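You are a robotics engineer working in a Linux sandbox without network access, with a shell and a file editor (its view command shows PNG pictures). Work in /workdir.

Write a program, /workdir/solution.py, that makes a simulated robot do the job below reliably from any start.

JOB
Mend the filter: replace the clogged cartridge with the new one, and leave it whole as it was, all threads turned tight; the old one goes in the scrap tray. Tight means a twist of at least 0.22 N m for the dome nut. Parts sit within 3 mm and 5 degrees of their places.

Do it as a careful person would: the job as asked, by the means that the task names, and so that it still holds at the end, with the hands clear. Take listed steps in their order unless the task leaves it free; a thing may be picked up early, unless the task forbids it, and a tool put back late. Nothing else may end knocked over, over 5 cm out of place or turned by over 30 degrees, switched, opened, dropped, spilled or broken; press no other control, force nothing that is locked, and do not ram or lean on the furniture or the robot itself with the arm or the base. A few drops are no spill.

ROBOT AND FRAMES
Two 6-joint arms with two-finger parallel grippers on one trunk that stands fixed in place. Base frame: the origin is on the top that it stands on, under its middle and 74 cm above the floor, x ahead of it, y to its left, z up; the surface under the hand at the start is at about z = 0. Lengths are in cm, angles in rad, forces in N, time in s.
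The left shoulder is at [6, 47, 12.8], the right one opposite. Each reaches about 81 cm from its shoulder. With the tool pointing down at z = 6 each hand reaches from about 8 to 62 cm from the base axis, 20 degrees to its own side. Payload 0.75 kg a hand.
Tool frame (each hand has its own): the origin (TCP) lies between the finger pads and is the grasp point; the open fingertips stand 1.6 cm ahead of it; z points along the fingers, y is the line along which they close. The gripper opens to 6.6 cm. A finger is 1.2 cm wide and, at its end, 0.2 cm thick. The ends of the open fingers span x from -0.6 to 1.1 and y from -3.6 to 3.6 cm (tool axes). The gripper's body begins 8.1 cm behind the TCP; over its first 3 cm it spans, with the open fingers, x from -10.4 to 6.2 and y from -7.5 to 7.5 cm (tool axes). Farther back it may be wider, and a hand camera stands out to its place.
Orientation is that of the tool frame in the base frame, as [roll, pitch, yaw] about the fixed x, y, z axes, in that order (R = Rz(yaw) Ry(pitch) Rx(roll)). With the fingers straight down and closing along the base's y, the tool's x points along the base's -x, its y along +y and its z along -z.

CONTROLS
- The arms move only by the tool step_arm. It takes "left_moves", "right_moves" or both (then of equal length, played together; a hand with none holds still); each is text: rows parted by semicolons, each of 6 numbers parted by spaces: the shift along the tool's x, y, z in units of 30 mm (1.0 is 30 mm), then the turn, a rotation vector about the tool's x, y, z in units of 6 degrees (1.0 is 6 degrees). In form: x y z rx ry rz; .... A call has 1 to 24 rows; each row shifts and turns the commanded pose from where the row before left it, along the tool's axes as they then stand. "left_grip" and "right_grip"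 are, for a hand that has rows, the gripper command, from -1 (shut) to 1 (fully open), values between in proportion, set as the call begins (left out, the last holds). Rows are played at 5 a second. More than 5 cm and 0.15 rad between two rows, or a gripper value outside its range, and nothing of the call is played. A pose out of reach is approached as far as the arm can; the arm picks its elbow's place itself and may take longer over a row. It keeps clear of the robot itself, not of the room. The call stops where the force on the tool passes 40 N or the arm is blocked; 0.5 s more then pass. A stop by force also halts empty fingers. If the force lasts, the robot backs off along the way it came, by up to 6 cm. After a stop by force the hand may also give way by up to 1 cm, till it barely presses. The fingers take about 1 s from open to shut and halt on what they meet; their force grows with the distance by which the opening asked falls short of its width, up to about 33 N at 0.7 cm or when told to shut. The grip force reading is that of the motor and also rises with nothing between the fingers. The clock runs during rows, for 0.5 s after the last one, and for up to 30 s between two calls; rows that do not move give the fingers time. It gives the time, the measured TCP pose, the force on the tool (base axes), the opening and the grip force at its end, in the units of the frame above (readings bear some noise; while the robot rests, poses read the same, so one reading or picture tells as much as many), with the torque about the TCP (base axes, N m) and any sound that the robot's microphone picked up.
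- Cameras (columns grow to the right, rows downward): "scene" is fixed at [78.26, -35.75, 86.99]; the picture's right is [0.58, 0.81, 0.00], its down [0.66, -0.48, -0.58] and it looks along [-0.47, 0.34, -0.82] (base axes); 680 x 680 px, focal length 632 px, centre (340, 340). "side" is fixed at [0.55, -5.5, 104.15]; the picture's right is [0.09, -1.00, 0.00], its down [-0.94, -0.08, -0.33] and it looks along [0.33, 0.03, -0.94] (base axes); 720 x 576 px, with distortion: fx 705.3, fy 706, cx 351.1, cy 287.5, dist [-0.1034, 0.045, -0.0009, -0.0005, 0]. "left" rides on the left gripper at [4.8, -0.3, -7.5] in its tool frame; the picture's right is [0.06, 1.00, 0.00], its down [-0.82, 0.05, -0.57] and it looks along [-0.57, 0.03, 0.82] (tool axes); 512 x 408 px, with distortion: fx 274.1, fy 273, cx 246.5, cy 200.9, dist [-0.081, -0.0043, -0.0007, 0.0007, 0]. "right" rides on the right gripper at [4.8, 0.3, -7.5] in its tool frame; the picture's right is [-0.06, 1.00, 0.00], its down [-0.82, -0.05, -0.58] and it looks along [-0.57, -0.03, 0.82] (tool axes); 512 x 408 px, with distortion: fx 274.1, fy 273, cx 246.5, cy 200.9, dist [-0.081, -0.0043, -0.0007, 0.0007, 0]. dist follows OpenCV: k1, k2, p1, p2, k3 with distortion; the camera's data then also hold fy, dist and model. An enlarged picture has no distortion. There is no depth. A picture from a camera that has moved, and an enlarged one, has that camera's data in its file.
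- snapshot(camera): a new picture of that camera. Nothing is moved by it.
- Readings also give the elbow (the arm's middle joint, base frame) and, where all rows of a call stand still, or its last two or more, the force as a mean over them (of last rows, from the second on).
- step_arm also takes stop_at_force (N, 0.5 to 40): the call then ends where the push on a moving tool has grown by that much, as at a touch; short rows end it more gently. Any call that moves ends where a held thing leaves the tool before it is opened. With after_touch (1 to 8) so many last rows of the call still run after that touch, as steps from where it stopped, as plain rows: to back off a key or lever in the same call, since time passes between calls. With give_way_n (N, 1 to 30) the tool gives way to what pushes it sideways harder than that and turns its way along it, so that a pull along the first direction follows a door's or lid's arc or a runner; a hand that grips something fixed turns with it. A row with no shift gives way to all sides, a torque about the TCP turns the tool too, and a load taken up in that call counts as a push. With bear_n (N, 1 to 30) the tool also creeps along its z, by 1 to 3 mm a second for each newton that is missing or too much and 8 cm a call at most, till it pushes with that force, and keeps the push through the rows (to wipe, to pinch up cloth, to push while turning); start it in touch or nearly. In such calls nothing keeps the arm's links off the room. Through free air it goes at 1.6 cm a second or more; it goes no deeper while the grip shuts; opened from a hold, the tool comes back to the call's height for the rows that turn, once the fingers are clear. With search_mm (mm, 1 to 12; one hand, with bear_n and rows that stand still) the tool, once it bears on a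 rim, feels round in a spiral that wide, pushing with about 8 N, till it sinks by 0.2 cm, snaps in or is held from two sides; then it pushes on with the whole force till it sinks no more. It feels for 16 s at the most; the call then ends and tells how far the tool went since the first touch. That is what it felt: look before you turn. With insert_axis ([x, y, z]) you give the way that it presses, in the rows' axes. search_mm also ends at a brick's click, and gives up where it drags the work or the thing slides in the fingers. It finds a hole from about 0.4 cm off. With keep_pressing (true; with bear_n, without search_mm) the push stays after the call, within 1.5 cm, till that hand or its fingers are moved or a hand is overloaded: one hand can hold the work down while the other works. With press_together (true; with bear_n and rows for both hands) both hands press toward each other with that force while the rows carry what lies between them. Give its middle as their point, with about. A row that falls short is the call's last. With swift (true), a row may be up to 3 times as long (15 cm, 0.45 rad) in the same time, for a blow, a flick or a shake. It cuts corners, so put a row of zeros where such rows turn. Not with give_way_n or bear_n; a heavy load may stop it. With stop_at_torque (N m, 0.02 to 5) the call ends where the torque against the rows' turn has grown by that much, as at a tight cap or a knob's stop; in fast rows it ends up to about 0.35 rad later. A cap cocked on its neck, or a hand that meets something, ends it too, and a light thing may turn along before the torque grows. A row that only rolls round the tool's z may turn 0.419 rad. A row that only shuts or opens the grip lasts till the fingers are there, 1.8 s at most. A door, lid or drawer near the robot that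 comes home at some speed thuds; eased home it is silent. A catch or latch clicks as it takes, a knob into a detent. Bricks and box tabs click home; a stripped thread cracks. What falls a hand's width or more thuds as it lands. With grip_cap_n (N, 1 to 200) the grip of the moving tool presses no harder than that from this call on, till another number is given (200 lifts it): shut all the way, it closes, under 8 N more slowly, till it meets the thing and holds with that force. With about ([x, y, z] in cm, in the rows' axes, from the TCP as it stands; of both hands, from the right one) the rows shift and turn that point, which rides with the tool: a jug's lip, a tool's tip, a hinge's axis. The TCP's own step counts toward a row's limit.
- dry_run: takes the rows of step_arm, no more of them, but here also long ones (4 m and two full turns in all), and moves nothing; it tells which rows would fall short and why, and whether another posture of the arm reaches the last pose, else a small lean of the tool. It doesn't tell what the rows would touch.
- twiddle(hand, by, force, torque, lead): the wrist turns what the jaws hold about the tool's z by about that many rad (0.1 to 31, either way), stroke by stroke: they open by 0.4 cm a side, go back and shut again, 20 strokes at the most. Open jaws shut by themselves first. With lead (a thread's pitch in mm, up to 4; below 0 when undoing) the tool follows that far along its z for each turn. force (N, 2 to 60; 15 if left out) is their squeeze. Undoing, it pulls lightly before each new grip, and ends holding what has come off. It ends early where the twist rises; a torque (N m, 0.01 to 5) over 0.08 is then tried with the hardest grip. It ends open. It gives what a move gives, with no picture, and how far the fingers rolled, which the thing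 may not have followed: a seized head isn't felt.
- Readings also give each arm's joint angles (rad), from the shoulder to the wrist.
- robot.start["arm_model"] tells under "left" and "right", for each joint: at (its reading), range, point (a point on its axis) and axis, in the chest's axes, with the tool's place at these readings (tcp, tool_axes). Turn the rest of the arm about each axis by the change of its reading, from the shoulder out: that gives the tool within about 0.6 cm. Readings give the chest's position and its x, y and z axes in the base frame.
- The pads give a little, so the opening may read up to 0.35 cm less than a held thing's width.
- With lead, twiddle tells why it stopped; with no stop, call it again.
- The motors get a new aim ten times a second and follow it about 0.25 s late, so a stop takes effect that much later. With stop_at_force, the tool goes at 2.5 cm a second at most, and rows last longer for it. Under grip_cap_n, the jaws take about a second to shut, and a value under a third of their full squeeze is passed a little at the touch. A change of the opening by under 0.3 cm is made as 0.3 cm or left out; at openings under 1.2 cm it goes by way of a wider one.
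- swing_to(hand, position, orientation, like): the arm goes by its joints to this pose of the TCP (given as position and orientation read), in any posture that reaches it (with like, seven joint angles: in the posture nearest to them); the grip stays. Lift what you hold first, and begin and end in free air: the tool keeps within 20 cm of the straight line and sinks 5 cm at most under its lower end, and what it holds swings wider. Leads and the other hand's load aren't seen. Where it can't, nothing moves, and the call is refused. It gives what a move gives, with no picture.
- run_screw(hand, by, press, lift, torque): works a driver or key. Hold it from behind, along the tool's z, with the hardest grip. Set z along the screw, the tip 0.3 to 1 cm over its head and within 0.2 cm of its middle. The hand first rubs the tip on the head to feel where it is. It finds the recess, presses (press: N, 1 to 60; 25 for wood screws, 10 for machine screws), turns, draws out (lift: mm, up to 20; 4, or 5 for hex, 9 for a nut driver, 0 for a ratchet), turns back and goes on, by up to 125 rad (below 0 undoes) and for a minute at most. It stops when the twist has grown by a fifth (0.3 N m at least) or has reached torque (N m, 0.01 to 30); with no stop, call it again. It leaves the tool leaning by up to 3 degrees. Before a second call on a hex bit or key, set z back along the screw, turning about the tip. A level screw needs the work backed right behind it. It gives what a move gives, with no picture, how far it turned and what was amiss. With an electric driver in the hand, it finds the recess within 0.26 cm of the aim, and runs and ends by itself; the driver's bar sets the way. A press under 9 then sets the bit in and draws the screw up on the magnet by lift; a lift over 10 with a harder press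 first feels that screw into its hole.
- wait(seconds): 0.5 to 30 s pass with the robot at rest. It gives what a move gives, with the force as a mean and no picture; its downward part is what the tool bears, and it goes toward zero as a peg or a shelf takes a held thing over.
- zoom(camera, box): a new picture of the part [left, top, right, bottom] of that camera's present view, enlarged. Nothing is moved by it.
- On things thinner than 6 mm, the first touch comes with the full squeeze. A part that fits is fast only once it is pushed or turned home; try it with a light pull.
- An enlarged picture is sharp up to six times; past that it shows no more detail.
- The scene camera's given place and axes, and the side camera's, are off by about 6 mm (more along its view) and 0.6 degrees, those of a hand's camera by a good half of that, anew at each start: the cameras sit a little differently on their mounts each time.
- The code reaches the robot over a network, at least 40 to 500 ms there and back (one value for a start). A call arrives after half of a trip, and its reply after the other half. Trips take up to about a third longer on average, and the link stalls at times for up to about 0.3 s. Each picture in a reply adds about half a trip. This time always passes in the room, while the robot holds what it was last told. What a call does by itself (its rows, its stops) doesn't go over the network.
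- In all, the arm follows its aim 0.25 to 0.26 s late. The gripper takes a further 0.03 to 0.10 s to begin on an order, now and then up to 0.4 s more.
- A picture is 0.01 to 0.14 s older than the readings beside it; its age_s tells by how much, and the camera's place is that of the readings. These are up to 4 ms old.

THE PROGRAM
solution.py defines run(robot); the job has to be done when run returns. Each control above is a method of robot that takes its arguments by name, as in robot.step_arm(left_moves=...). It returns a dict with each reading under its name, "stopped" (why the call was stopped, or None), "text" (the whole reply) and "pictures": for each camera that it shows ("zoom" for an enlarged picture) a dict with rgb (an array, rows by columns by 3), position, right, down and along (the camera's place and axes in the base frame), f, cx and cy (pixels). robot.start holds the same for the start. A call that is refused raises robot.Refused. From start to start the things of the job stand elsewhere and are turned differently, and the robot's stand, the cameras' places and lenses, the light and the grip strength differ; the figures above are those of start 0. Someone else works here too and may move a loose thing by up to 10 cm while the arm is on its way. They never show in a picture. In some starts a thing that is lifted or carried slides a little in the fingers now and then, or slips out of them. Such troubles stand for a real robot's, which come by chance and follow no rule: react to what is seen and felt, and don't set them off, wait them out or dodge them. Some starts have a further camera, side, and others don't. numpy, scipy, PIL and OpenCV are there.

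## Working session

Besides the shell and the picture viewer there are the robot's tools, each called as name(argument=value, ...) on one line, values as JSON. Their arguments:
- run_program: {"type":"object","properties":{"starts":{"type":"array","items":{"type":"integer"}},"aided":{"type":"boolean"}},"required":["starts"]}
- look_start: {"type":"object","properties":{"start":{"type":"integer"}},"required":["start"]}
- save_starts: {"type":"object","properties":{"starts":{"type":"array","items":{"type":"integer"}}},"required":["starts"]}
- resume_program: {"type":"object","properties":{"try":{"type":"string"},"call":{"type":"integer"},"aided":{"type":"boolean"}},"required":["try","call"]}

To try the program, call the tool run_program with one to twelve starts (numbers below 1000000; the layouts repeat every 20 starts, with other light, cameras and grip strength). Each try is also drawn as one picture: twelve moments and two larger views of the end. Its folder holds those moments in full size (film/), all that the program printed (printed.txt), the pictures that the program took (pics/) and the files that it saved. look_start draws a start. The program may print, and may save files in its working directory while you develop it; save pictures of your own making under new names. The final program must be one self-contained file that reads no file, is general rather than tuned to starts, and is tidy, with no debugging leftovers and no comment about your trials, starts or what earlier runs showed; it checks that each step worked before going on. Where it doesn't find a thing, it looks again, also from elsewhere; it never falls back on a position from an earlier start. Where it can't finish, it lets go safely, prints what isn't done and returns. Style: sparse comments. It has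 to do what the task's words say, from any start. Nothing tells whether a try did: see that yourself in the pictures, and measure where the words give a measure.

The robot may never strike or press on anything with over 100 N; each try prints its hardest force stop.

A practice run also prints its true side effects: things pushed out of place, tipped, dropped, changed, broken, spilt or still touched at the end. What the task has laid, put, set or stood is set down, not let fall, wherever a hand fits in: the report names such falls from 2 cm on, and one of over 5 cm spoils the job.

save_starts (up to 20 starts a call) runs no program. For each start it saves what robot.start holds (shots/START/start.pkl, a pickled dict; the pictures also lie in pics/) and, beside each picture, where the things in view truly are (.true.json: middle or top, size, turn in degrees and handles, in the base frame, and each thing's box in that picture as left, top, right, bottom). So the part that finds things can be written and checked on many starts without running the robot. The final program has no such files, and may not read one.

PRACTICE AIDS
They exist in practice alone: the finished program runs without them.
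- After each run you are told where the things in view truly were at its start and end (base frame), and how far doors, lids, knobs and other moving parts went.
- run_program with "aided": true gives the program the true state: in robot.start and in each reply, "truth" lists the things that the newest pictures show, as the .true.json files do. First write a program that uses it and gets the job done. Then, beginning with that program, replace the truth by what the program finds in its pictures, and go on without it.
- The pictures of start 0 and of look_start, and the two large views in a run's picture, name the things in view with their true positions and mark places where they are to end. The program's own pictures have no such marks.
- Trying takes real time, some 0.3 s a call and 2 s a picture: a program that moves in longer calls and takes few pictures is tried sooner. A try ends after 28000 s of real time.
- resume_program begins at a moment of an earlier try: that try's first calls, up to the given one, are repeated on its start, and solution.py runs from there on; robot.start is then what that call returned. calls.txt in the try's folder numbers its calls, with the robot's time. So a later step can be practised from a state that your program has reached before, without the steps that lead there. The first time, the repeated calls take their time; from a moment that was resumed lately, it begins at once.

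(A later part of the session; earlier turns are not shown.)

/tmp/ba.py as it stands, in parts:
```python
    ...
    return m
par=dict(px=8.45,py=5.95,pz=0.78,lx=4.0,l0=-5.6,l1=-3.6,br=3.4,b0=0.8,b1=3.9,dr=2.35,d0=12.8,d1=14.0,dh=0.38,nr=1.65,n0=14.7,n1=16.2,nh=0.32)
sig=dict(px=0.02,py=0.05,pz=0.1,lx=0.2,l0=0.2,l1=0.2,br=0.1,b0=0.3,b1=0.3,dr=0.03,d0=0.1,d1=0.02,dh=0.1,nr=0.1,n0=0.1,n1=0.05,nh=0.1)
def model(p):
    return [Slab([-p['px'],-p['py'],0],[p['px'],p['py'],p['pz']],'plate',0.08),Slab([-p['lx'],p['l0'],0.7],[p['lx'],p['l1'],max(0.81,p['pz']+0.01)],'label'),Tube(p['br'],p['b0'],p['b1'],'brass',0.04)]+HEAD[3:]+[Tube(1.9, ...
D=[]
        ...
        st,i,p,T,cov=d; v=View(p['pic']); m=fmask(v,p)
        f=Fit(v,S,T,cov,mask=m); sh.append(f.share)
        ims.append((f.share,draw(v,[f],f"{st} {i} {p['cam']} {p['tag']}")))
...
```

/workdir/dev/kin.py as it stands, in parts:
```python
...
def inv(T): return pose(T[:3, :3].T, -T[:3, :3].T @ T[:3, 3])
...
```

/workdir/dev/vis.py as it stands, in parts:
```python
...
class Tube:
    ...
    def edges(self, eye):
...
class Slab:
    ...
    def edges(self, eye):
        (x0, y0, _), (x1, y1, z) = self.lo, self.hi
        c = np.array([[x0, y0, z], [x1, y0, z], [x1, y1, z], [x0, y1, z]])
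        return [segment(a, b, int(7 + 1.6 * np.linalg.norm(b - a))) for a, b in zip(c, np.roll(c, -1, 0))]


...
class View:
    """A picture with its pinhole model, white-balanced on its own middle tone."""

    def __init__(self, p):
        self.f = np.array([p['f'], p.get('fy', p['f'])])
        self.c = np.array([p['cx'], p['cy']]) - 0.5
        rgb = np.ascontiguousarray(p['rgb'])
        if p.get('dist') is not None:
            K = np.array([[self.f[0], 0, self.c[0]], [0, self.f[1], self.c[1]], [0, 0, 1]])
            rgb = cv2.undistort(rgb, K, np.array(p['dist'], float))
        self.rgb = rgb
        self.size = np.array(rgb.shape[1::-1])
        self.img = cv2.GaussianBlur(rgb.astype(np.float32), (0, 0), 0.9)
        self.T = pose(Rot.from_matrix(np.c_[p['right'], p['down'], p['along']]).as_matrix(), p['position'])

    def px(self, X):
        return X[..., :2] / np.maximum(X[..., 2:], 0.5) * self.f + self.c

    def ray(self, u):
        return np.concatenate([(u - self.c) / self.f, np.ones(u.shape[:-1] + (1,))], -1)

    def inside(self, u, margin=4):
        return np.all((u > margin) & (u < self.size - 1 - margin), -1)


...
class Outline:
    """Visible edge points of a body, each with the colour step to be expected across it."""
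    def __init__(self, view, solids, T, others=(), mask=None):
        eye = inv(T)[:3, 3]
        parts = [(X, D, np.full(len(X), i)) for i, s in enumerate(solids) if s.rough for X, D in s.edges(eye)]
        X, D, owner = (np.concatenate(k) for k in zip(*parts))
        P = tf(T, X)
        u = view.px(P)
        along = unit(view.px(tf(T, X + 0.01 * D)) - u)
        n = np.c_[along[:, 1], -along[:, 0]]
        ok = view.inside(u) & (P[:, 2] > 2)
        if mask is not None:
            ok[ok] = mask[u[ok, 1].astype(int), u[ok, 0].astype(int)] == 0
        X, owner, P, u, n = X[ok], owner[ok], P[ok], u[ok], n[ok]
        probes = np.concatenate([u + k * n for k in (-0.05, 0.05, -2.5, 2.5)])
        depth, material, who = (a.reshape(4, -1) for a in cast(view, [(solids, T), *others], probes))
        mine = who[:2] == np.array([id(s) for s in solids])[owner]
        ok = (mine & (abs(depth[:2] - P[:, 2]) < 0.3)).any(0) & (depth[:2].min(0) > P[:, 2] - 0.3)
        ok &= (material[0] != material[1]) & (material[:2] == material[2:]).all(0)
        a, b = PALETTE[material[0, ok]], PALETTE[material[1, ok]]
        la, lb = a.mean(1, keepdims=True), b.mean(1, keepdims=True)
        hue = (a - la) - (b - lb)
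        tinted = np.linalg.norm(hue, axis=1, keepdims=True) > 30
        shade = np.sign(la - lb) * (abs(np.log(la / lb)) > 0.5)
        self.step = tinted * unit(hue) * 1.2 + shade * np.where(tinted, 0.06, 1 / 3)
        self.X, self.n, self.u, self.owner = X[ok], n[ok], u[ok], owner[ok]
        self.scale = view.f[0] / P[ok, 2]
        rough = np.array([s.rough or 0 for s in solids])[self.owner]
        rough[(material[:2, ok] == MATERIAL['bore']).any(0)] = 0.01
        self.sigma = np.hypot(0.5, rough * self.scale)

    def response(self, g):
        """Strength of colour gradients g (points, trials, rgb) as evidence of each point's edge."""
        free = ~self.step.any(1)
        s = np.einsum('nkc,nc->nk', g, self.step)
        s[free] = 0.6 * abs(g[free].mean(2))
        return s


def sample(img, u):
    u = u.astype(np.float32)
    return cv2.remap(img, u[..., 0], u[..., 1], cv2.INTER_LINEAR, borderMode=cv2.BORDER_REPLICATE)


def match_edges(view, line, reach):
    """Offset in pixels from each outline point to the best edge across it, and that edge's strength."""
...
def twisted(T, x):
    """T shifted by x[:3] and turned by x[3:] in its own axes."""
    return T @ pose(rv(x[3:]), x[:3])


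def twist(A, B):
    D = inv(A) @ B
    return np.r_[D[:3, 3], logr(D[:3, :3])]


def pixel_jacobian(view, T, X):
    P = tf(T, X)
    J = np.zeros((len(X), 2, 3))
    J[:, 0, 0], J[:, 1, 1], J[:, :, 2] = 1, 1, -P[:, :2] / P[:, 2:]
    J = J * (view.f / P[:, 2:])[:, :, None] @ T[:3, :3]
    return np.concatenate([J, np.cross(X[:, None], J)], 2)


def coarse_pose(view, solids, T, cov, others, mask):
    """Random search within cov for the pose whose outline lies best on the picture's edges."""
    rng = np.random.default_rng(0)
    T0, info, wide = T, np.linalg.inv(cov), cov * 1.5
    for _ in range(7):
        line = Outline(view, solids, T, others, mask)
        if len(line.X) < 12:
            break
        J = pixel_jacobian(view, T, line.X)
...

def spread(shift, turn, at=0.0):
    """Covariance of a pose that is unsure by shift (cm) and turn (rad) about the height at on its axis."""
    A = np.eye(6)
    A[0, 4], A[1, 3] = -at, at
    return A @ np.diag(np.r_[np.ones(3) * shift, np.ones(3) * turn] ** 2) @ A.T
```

View /workdir/my/a.png

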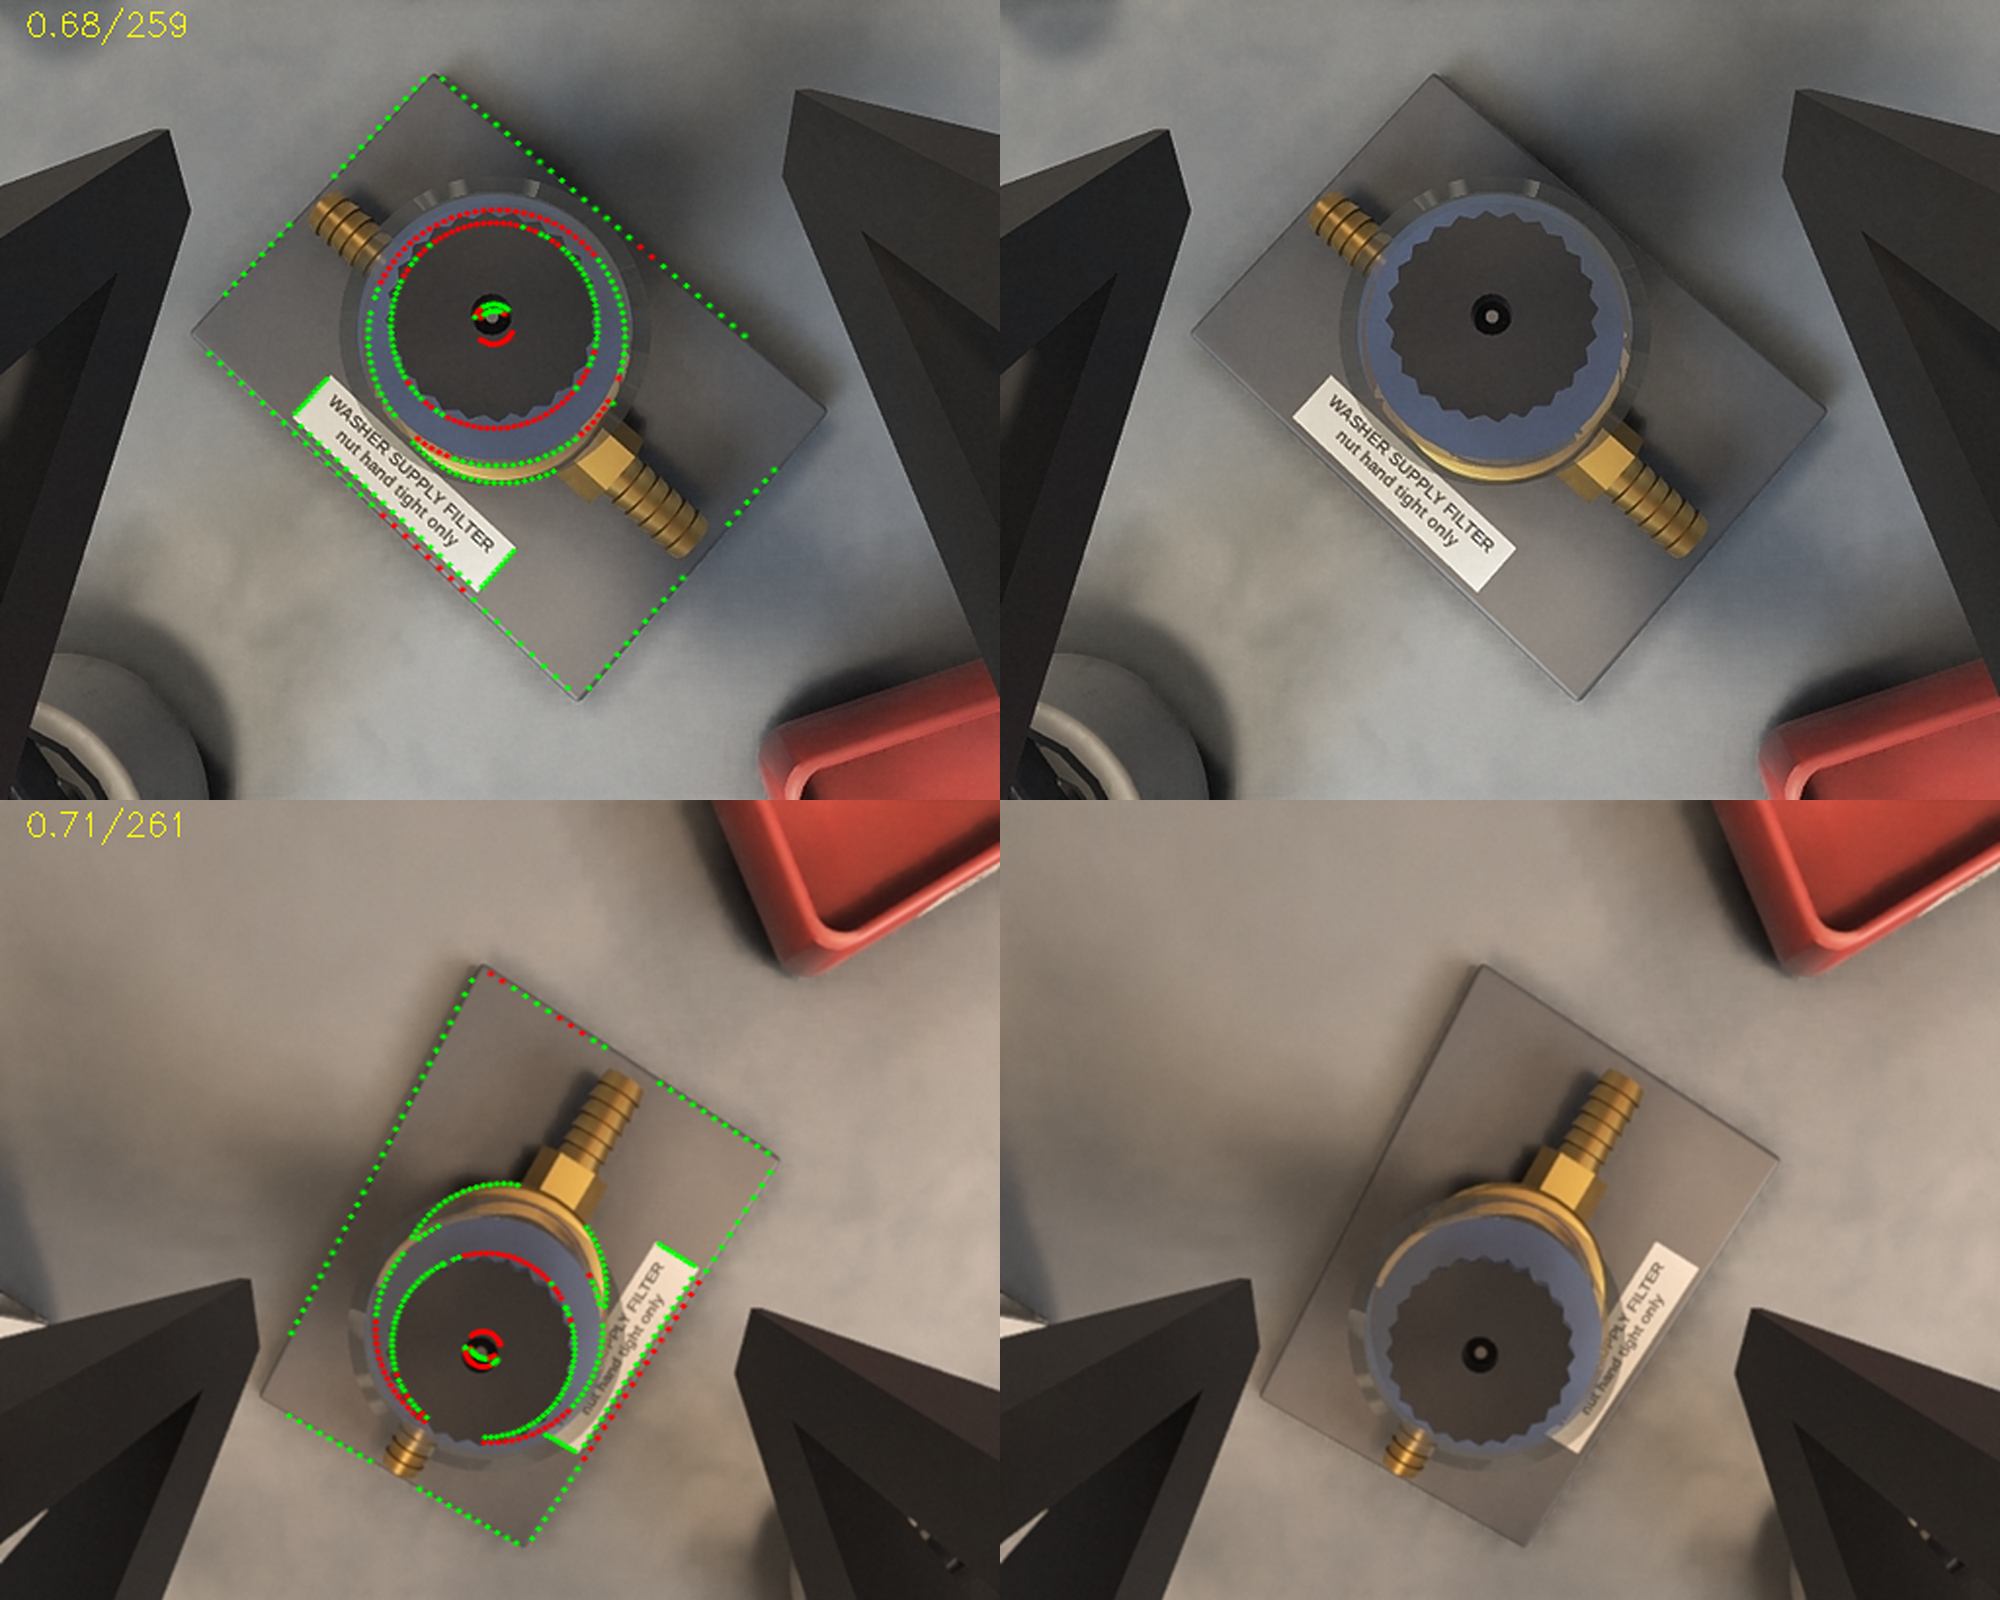

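```bash
cd /workdir && python3 - <<'E'
s=open('dev/vis.py').read()
a=s.index('def coarse_pose'); b=s.index('def spread')
new='''def coarse_pose(view, solids, T, cov, others, mask, rng):
    """Random search within cov for the pose whose outline lies best on the picture's edges."""
    T0, info, wide = T, np.linalg.inv(cov), cov * 1.5
    for _ in range(7):
        line = Outline(view, solids, T, others, mask)
        if len(line.X) < 12:
            break
        J = pixel_jacobian(view, T, line.X)
        scatter = np.sqrt(np.einsum('nia,ab,nib->', J, wide, J) / len(J) / 2)
        if scatter < 2.5:
            break
        blur = int(np.clip(round(scatter / 3), 1, 8))
        img = view.blurred(blur)
        x = rng.standard_normal((700, 6)) @ np.linalg.cholesky(wide).T
        x[0] = 0
        u = line.u[:, None] + (J @ x.T).transpose(0, 2, 1)
        gap = blur * line.n[:, None]
        s = np.tanh(line.response(sample(img, u - gap) - sample(img, u + gap)) / 14)
        far = x + twist(T0, T)
        score = line.weight @ s / line.weight.sum() - 0.002 * (far @ info * far).sum(1)
        best = x[np.argsort(-score)[:12]]
        apart = np.sqrt(((J @ (best - best[0]).T) ** 2).mean((0, 1)))
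        T = twisted(T, best[apart < 3 * blur][:4].mean(0))
        seen = np.einsum('nia,ni->na', J, line.n)
        wide = np.linalg.inv(np.linalg.inv(wide) + seen.T @ seen / len(J) / (1.1 * blur) ** 2)
    return T


class Fit:
    """Pose T of a body in the camera, its information, and the share of the outline that bears it out."""

    def __init__(self, view, solids, T, guess, cov, others, mask):
        prior = np.linalg.inv(cov)
        self.T, self.share, self.score, self.count, self.line = T, 0.0, -1.0, 0, None
        for reach in (12, 9, 7, 5, 4, 3):
            line = Outline(view, solids, T, others, mask)
            if len(line.X) < 12:
                return
            off, strength = match_edges(view, line, int(reach + line.sigma.max()))
            J = np.einsum('nia,ni->na', pixel_jacobian(view, T, line.X), line.n)
            sigma = np.hypot(line.sigma, 0.4 * (reach - 3))
            base = np.clip((strength - 0.6) / 2.5, 0, 1) / sigma ** 2 / (1 + np.bincount(line.owner)[line.owner] / 12)
            x, x0 = np.zeros(6), twist(guess, T)
            for _ in range(5):
                w = base * np.maximum(1 - ((off - J @ x) / (0.8 + 3 * sigma)) ** 2, 0) ** 2
                H = J.T * w @ J
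                x = np.linalg.solve(H + prior, J.T @ (w * off) - prior @ x0)
            T = twisted(T, x)
        self.residual = off - J @ x
        self.good = (abs(self.residual) < 0.6 + 1.6 * line.sigma) & (strength > 1.0)
        self.T, self.info, self.line = T, H, line
        self.share, self.count = self.good.mean(), int(self.good.sum())
        self.score = line.weight @ (self.good * np.tanh(strength / 3)) / (line.weight.sum() + 2)
        self.score -= 0.002 * (x + x0) @ prior @ (x + x0)


def best_fit(view, solids, guess, cov, others=(), mask=None, tries=4):
    rng, fits = np.random.default_rng(0), []
    while len(fits) < tries:
        T = coarse_pose(view, solids, guess, cov, others, mask, rng) if fits else guess
        fits.append(Fit(view, solids, T, guess, cov, others, mask))
    return max(fits, key=lambda f: f.score)


'''
s=s[:a]+new+s[b:]
s=s.replace('''        self.sigma = np.hypot(0.5, rough * self.scale)
''','''        self.sigma = np.hypot(0.5, rough * self.scale)
        self.weight = np.where(self.step.any(1), 1, 0.5) / np.sqrt(np.bincount(self.owner)[self.owner] + 20)
''')
s=s.replace('''    def px(self, X):''','''    def blurred(self, width):
        if width not in self.blurs:
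            self.blurs[width] = cv2.GaussianBlur(self.img, (0, 0), width)
        return self.blurs[width]

    def px(self, X):''')
s=s.replace("        self.rgb = rgb\n","        self.rgb, self.blurs = rgb, {}\n").replace("A picture with its pinhole model, white-balanced on its own middle tone.","A picture with its pinhole model.")
open('dev/vis.py','w').write(s)
s=open('/tmp/ba.py').read()
s=s.replace("f=Fit(v,S,T,cov,mask=m)","f=best_fit(v,S,T,cov,mask=m,tries=3 if it==0 else 1)").replace("p['l0'],0.7]","p['l0'],max(0.81,p['pz']+0.01)-1e-4]")
s=s.replace("par=dict(px=8.45,py=5.95,pz=0.78,lx=4.0,l0=-5.6,l1=-3.6,br=3.4,b0=0.8,b1=3.9","par=dict(px=8.5,py=6.0,pz=0.76,lx=4.03,l0=-5.68,l1=-3.85,br=3.38,b0=0.8,b1=4.0").replace("n0=14.7,n1","n0=15.1,n1")
open('/tmp/ba.py','w').write(s)
E
time python3 /tmp/ba.py | sed 's/np.float64//g'
```

```text
0.8945091745076997 0.7233502538071066 {'px': ((8.534), (0.012)), 'py': ((5.962), (0.009)), 'pz': ((0.738), (0.021)), 'lx': ((4.048), (0.006)), 'l0': ((-5.679), (0.008)), 'l1': ((-3.842), (0.006)), 'br': ((3.369), (0.006)), 'b0': ((0.911), (0.053)), 'b1': ((4.08), (0.027)), 'dr': ((2.346), (0.006)), 'd0': ((12.736), (0.012)), 'd1': ((14.053), (0.008)), 'dh': ((0.38), (0.1)), 'nr': ((1.638), (0.005)), 'n0': ((15.126), (0.013)), 'n1': ((16.218), (0.006)), 'nh': ((0.316), (0.002))}
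0.8830309208579621 0.7167919799498746 {'px': ((8.554), (0.012)), 'py': ((5.943), (0.009)), 'pz': ((0.722), (0.022)), 'lx': ((4.053), (0.006)), 'l0': ((-5.685), (0.008)), 'l1': ((-3.845), (0.006)), 'br': ((3.367), (0.006)), 'b0': ((0.946), (0.052)), 'b1': ((4.114), (0.027)), 'dr': ((2.349), (0.006)), 'd0': ((12.726), (0.012)), 'd1': ((14.061), (0.008)), 'dh': ((0.38), (0.1)), 'nr': ((1.64), (0.005)), 'n0': ((15.121), (0.013)), 'n1': ((16.223), (0.006)), 'nh': ((0.315), (0.002))}
0.8818918294106484 0.7256857855361596 {'px': ((8.559), (0.012)), 'py': ((5.933), (0.009)), 'pz': ((0.709), (0.021)), 'lx': ((4.053), (0.006)), 'l0': ((-5.688), (0.008)), 'l1': ((-3.847), (0.006)), 'br': ((3.365), (0.006)), 'b0': ((0.961), (0.052)), 'b1': ((4.129), (0.028)), 'dr': ((2.348), (0.006)), 'd0': ((12.725), (0.012)), 'd1': ((14.063), (0.008)), 'dh': ((0.38), (0.1)), 'nr': ((1.639), (0.005)), 'n0': ((15.12), (0.013)), 'n1': ((16.226), (0.006)), 'nh': ((0.314), (0.002))}
real	1m2.633s
user	1m4.808s
sys	0m2.443s
```

View /workdir/my/a.png

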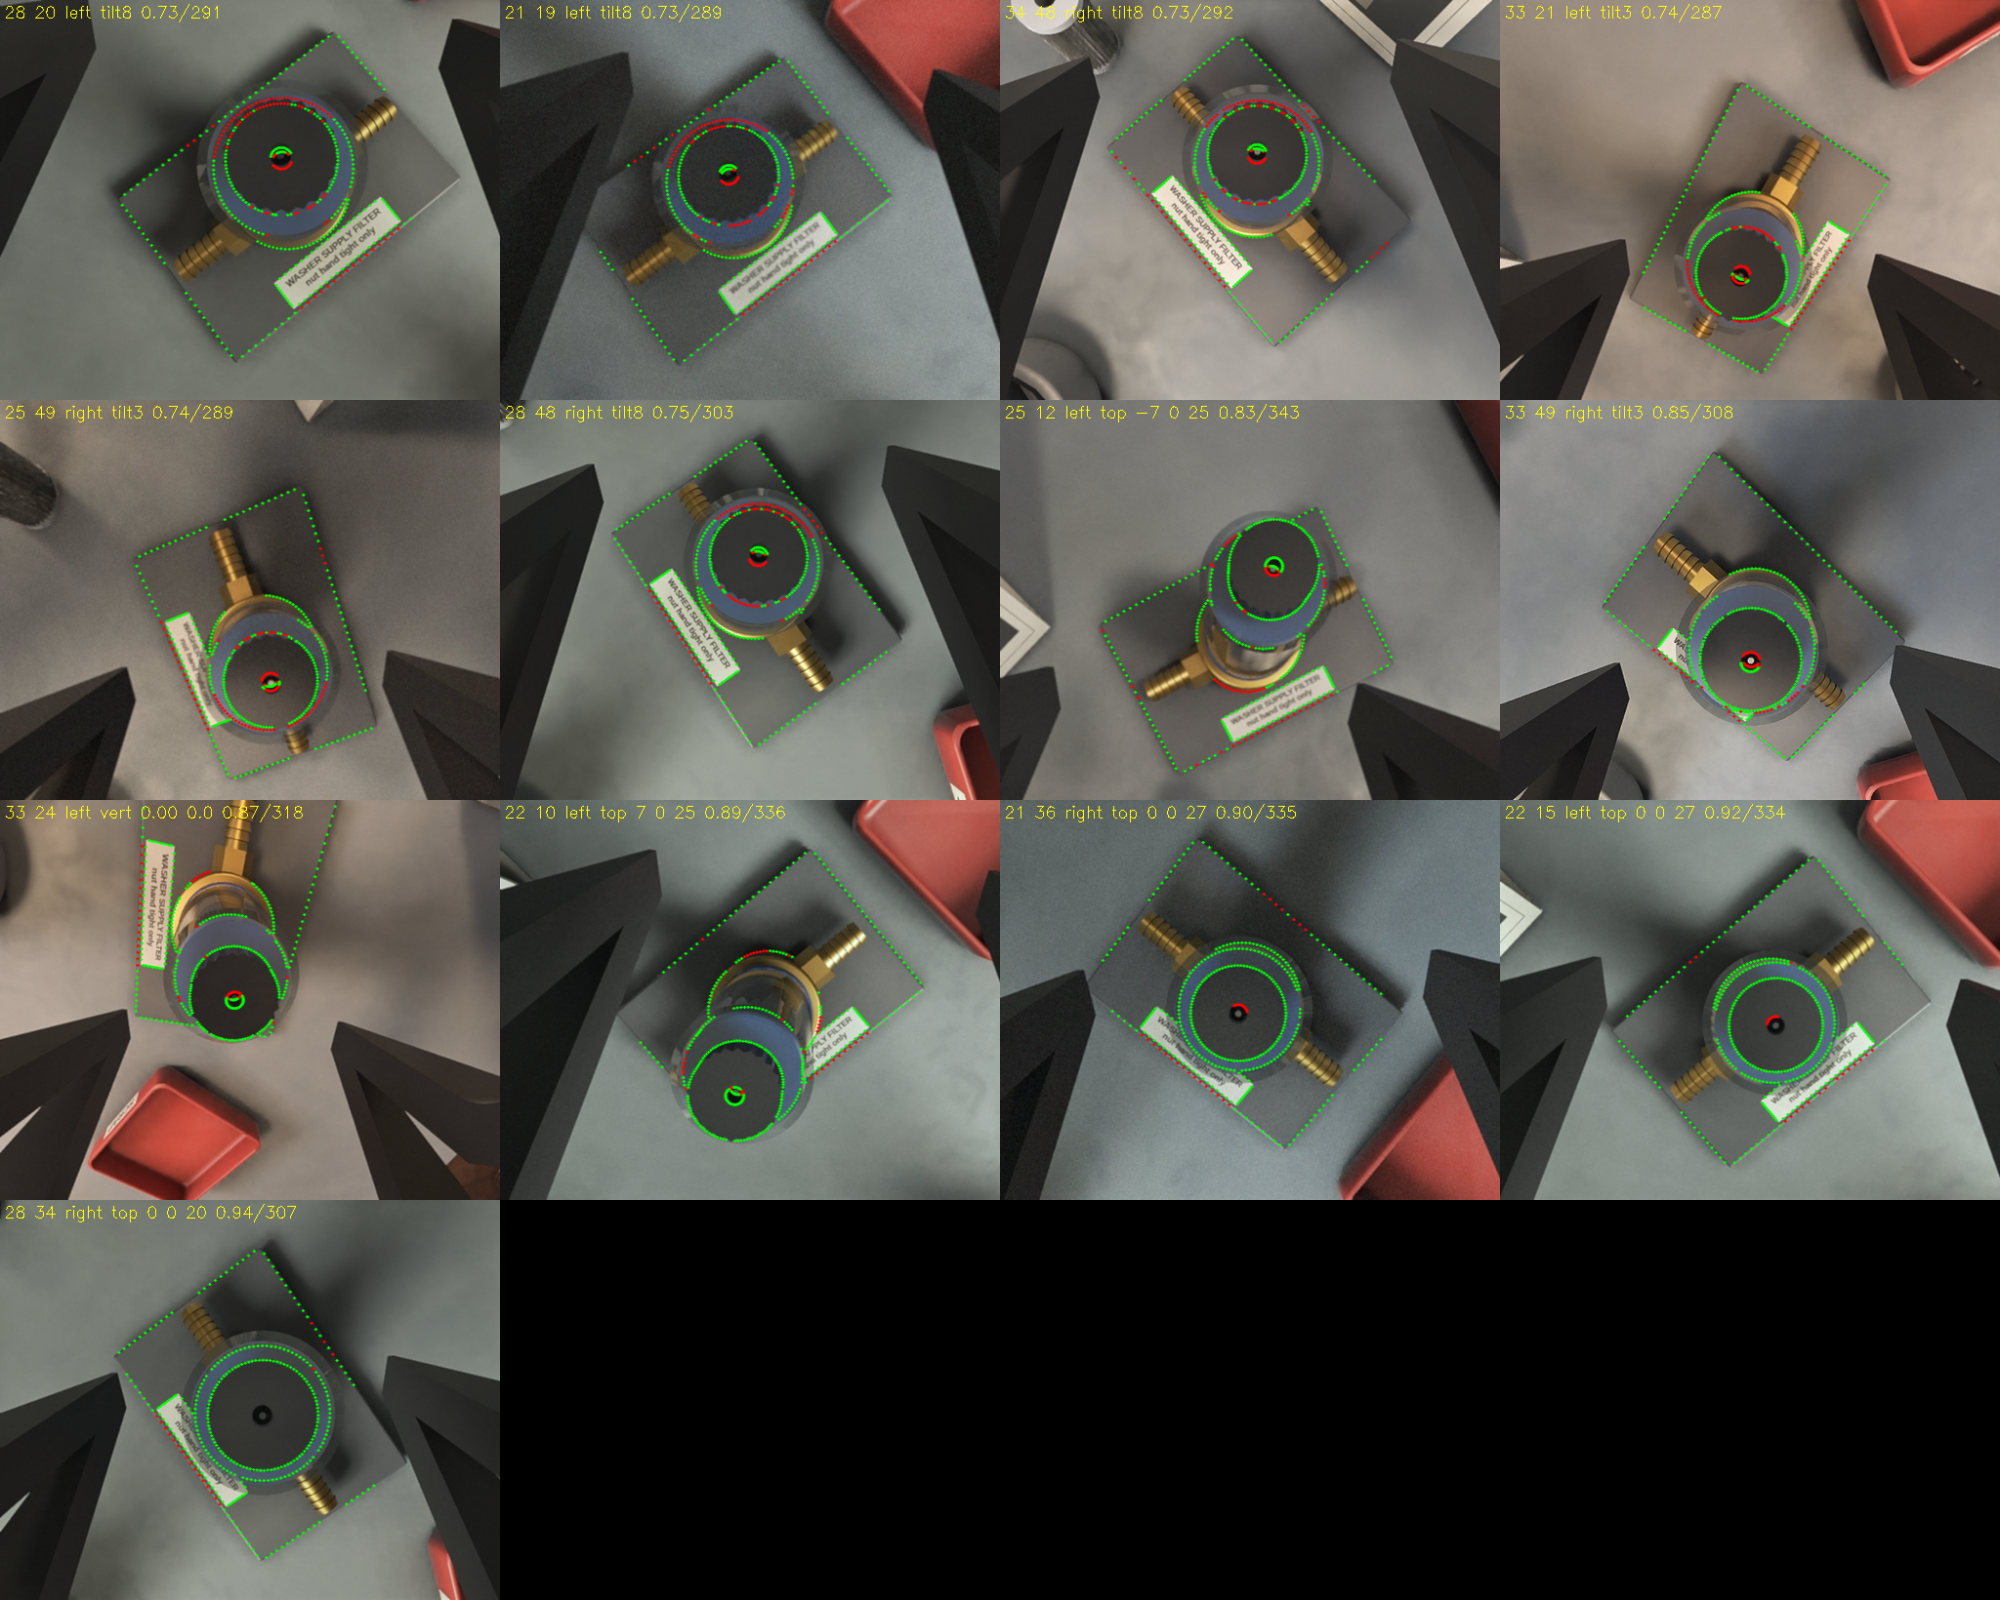

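```bash
cd /workdir && sed -i "s/+HEAD\[3:\]+/+HEAD[3:6]+[Tube(0.3,4.8,15.4,'bore',None)]+/" /tmp/ba.py && time python3 /tmp/ba.py | sed 's/np.float64//g'
```

```text
0.932915870780187 0.753125 {'px': ((8.488), (0.014)), 'py': ((5.929), (0.01)), 'pz': ((0.728), (0.021)), 'lx': ((4.023), (0.007)), 'l0': ((-5.643), (0.01)), 'l1': ((-3.817), (0.007)), 'br': ((3.347), (0.007)), 'b0': ((0.915), (0.053)), 'b1': ((4.086), (0.028)), 'dr': ((2.326), (0.006)), 'd0': ((12.735), (0.02)), 'd1': ((14.023), (0.016)), 'dh': ((0.38), (0.1)), 'nr': ((1.623), (0.005)), 'n0': ((15.11), (0.022)), 'n1': ((16.172), (0.019)), 'nh': ((0.309), (0.001))}
0.920568995916163 0.7484472049689441 {'px': ((8.496), (0.014)), 'py': ((5.903), (0.01)), 'pz': ((0.703), (0.022)), 'lx': ((4.023), (0.007)), 'l0': ((-5.64), (0.01)), 'l1': ((-3.814), (0.007)), 'br': ((3.34), (0.007)), 'b0': ((0.966), (0.053)), 'b1': ((4.124), (0.028)), 'dr': ((2.324), (0.006)), 'd0': ((12.719), (0.02)), 'd1': ((14.022), (0.016)), 'dh': ((0.38), (0.1)), 'nr': ((1.623), (0.005)), 'n0': ((15.102), (0.022)), 'n1': ((16.161), (0.019)), 'nh': ((0.308), (0.001))}
0.9186911903252644 0.7735191637630662 {'px': ((8.498), (0.014)), 'py': ((5.891), (0.01)), 'pz': ((0.685), (0.022)), 'lx': ((4.02), (0.007)), 'l0': ((-5.639), (0.01)), 'l1': ((-3.814), (0.007)), 'br': ((3.335), (0.007)), 'b0': ((0.998), (0.053)), 'b1': ((4.139), (0.028)), 'dr': ((2.322), (0.006)), 'd0': ((12.718), (0.02)), 'd1': ((14.023), (0.016)), 'dh': ((0.38), (0.1)), 'nr': ((1.621), (0.005)), 'n0': ((15.1), (0.022)), 'n1': ((16.159), (0.019)), 'nh': ((0.308), (0.001))}
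real	1m0.193s
user	1m2.613s
sys	0m2.321s
```

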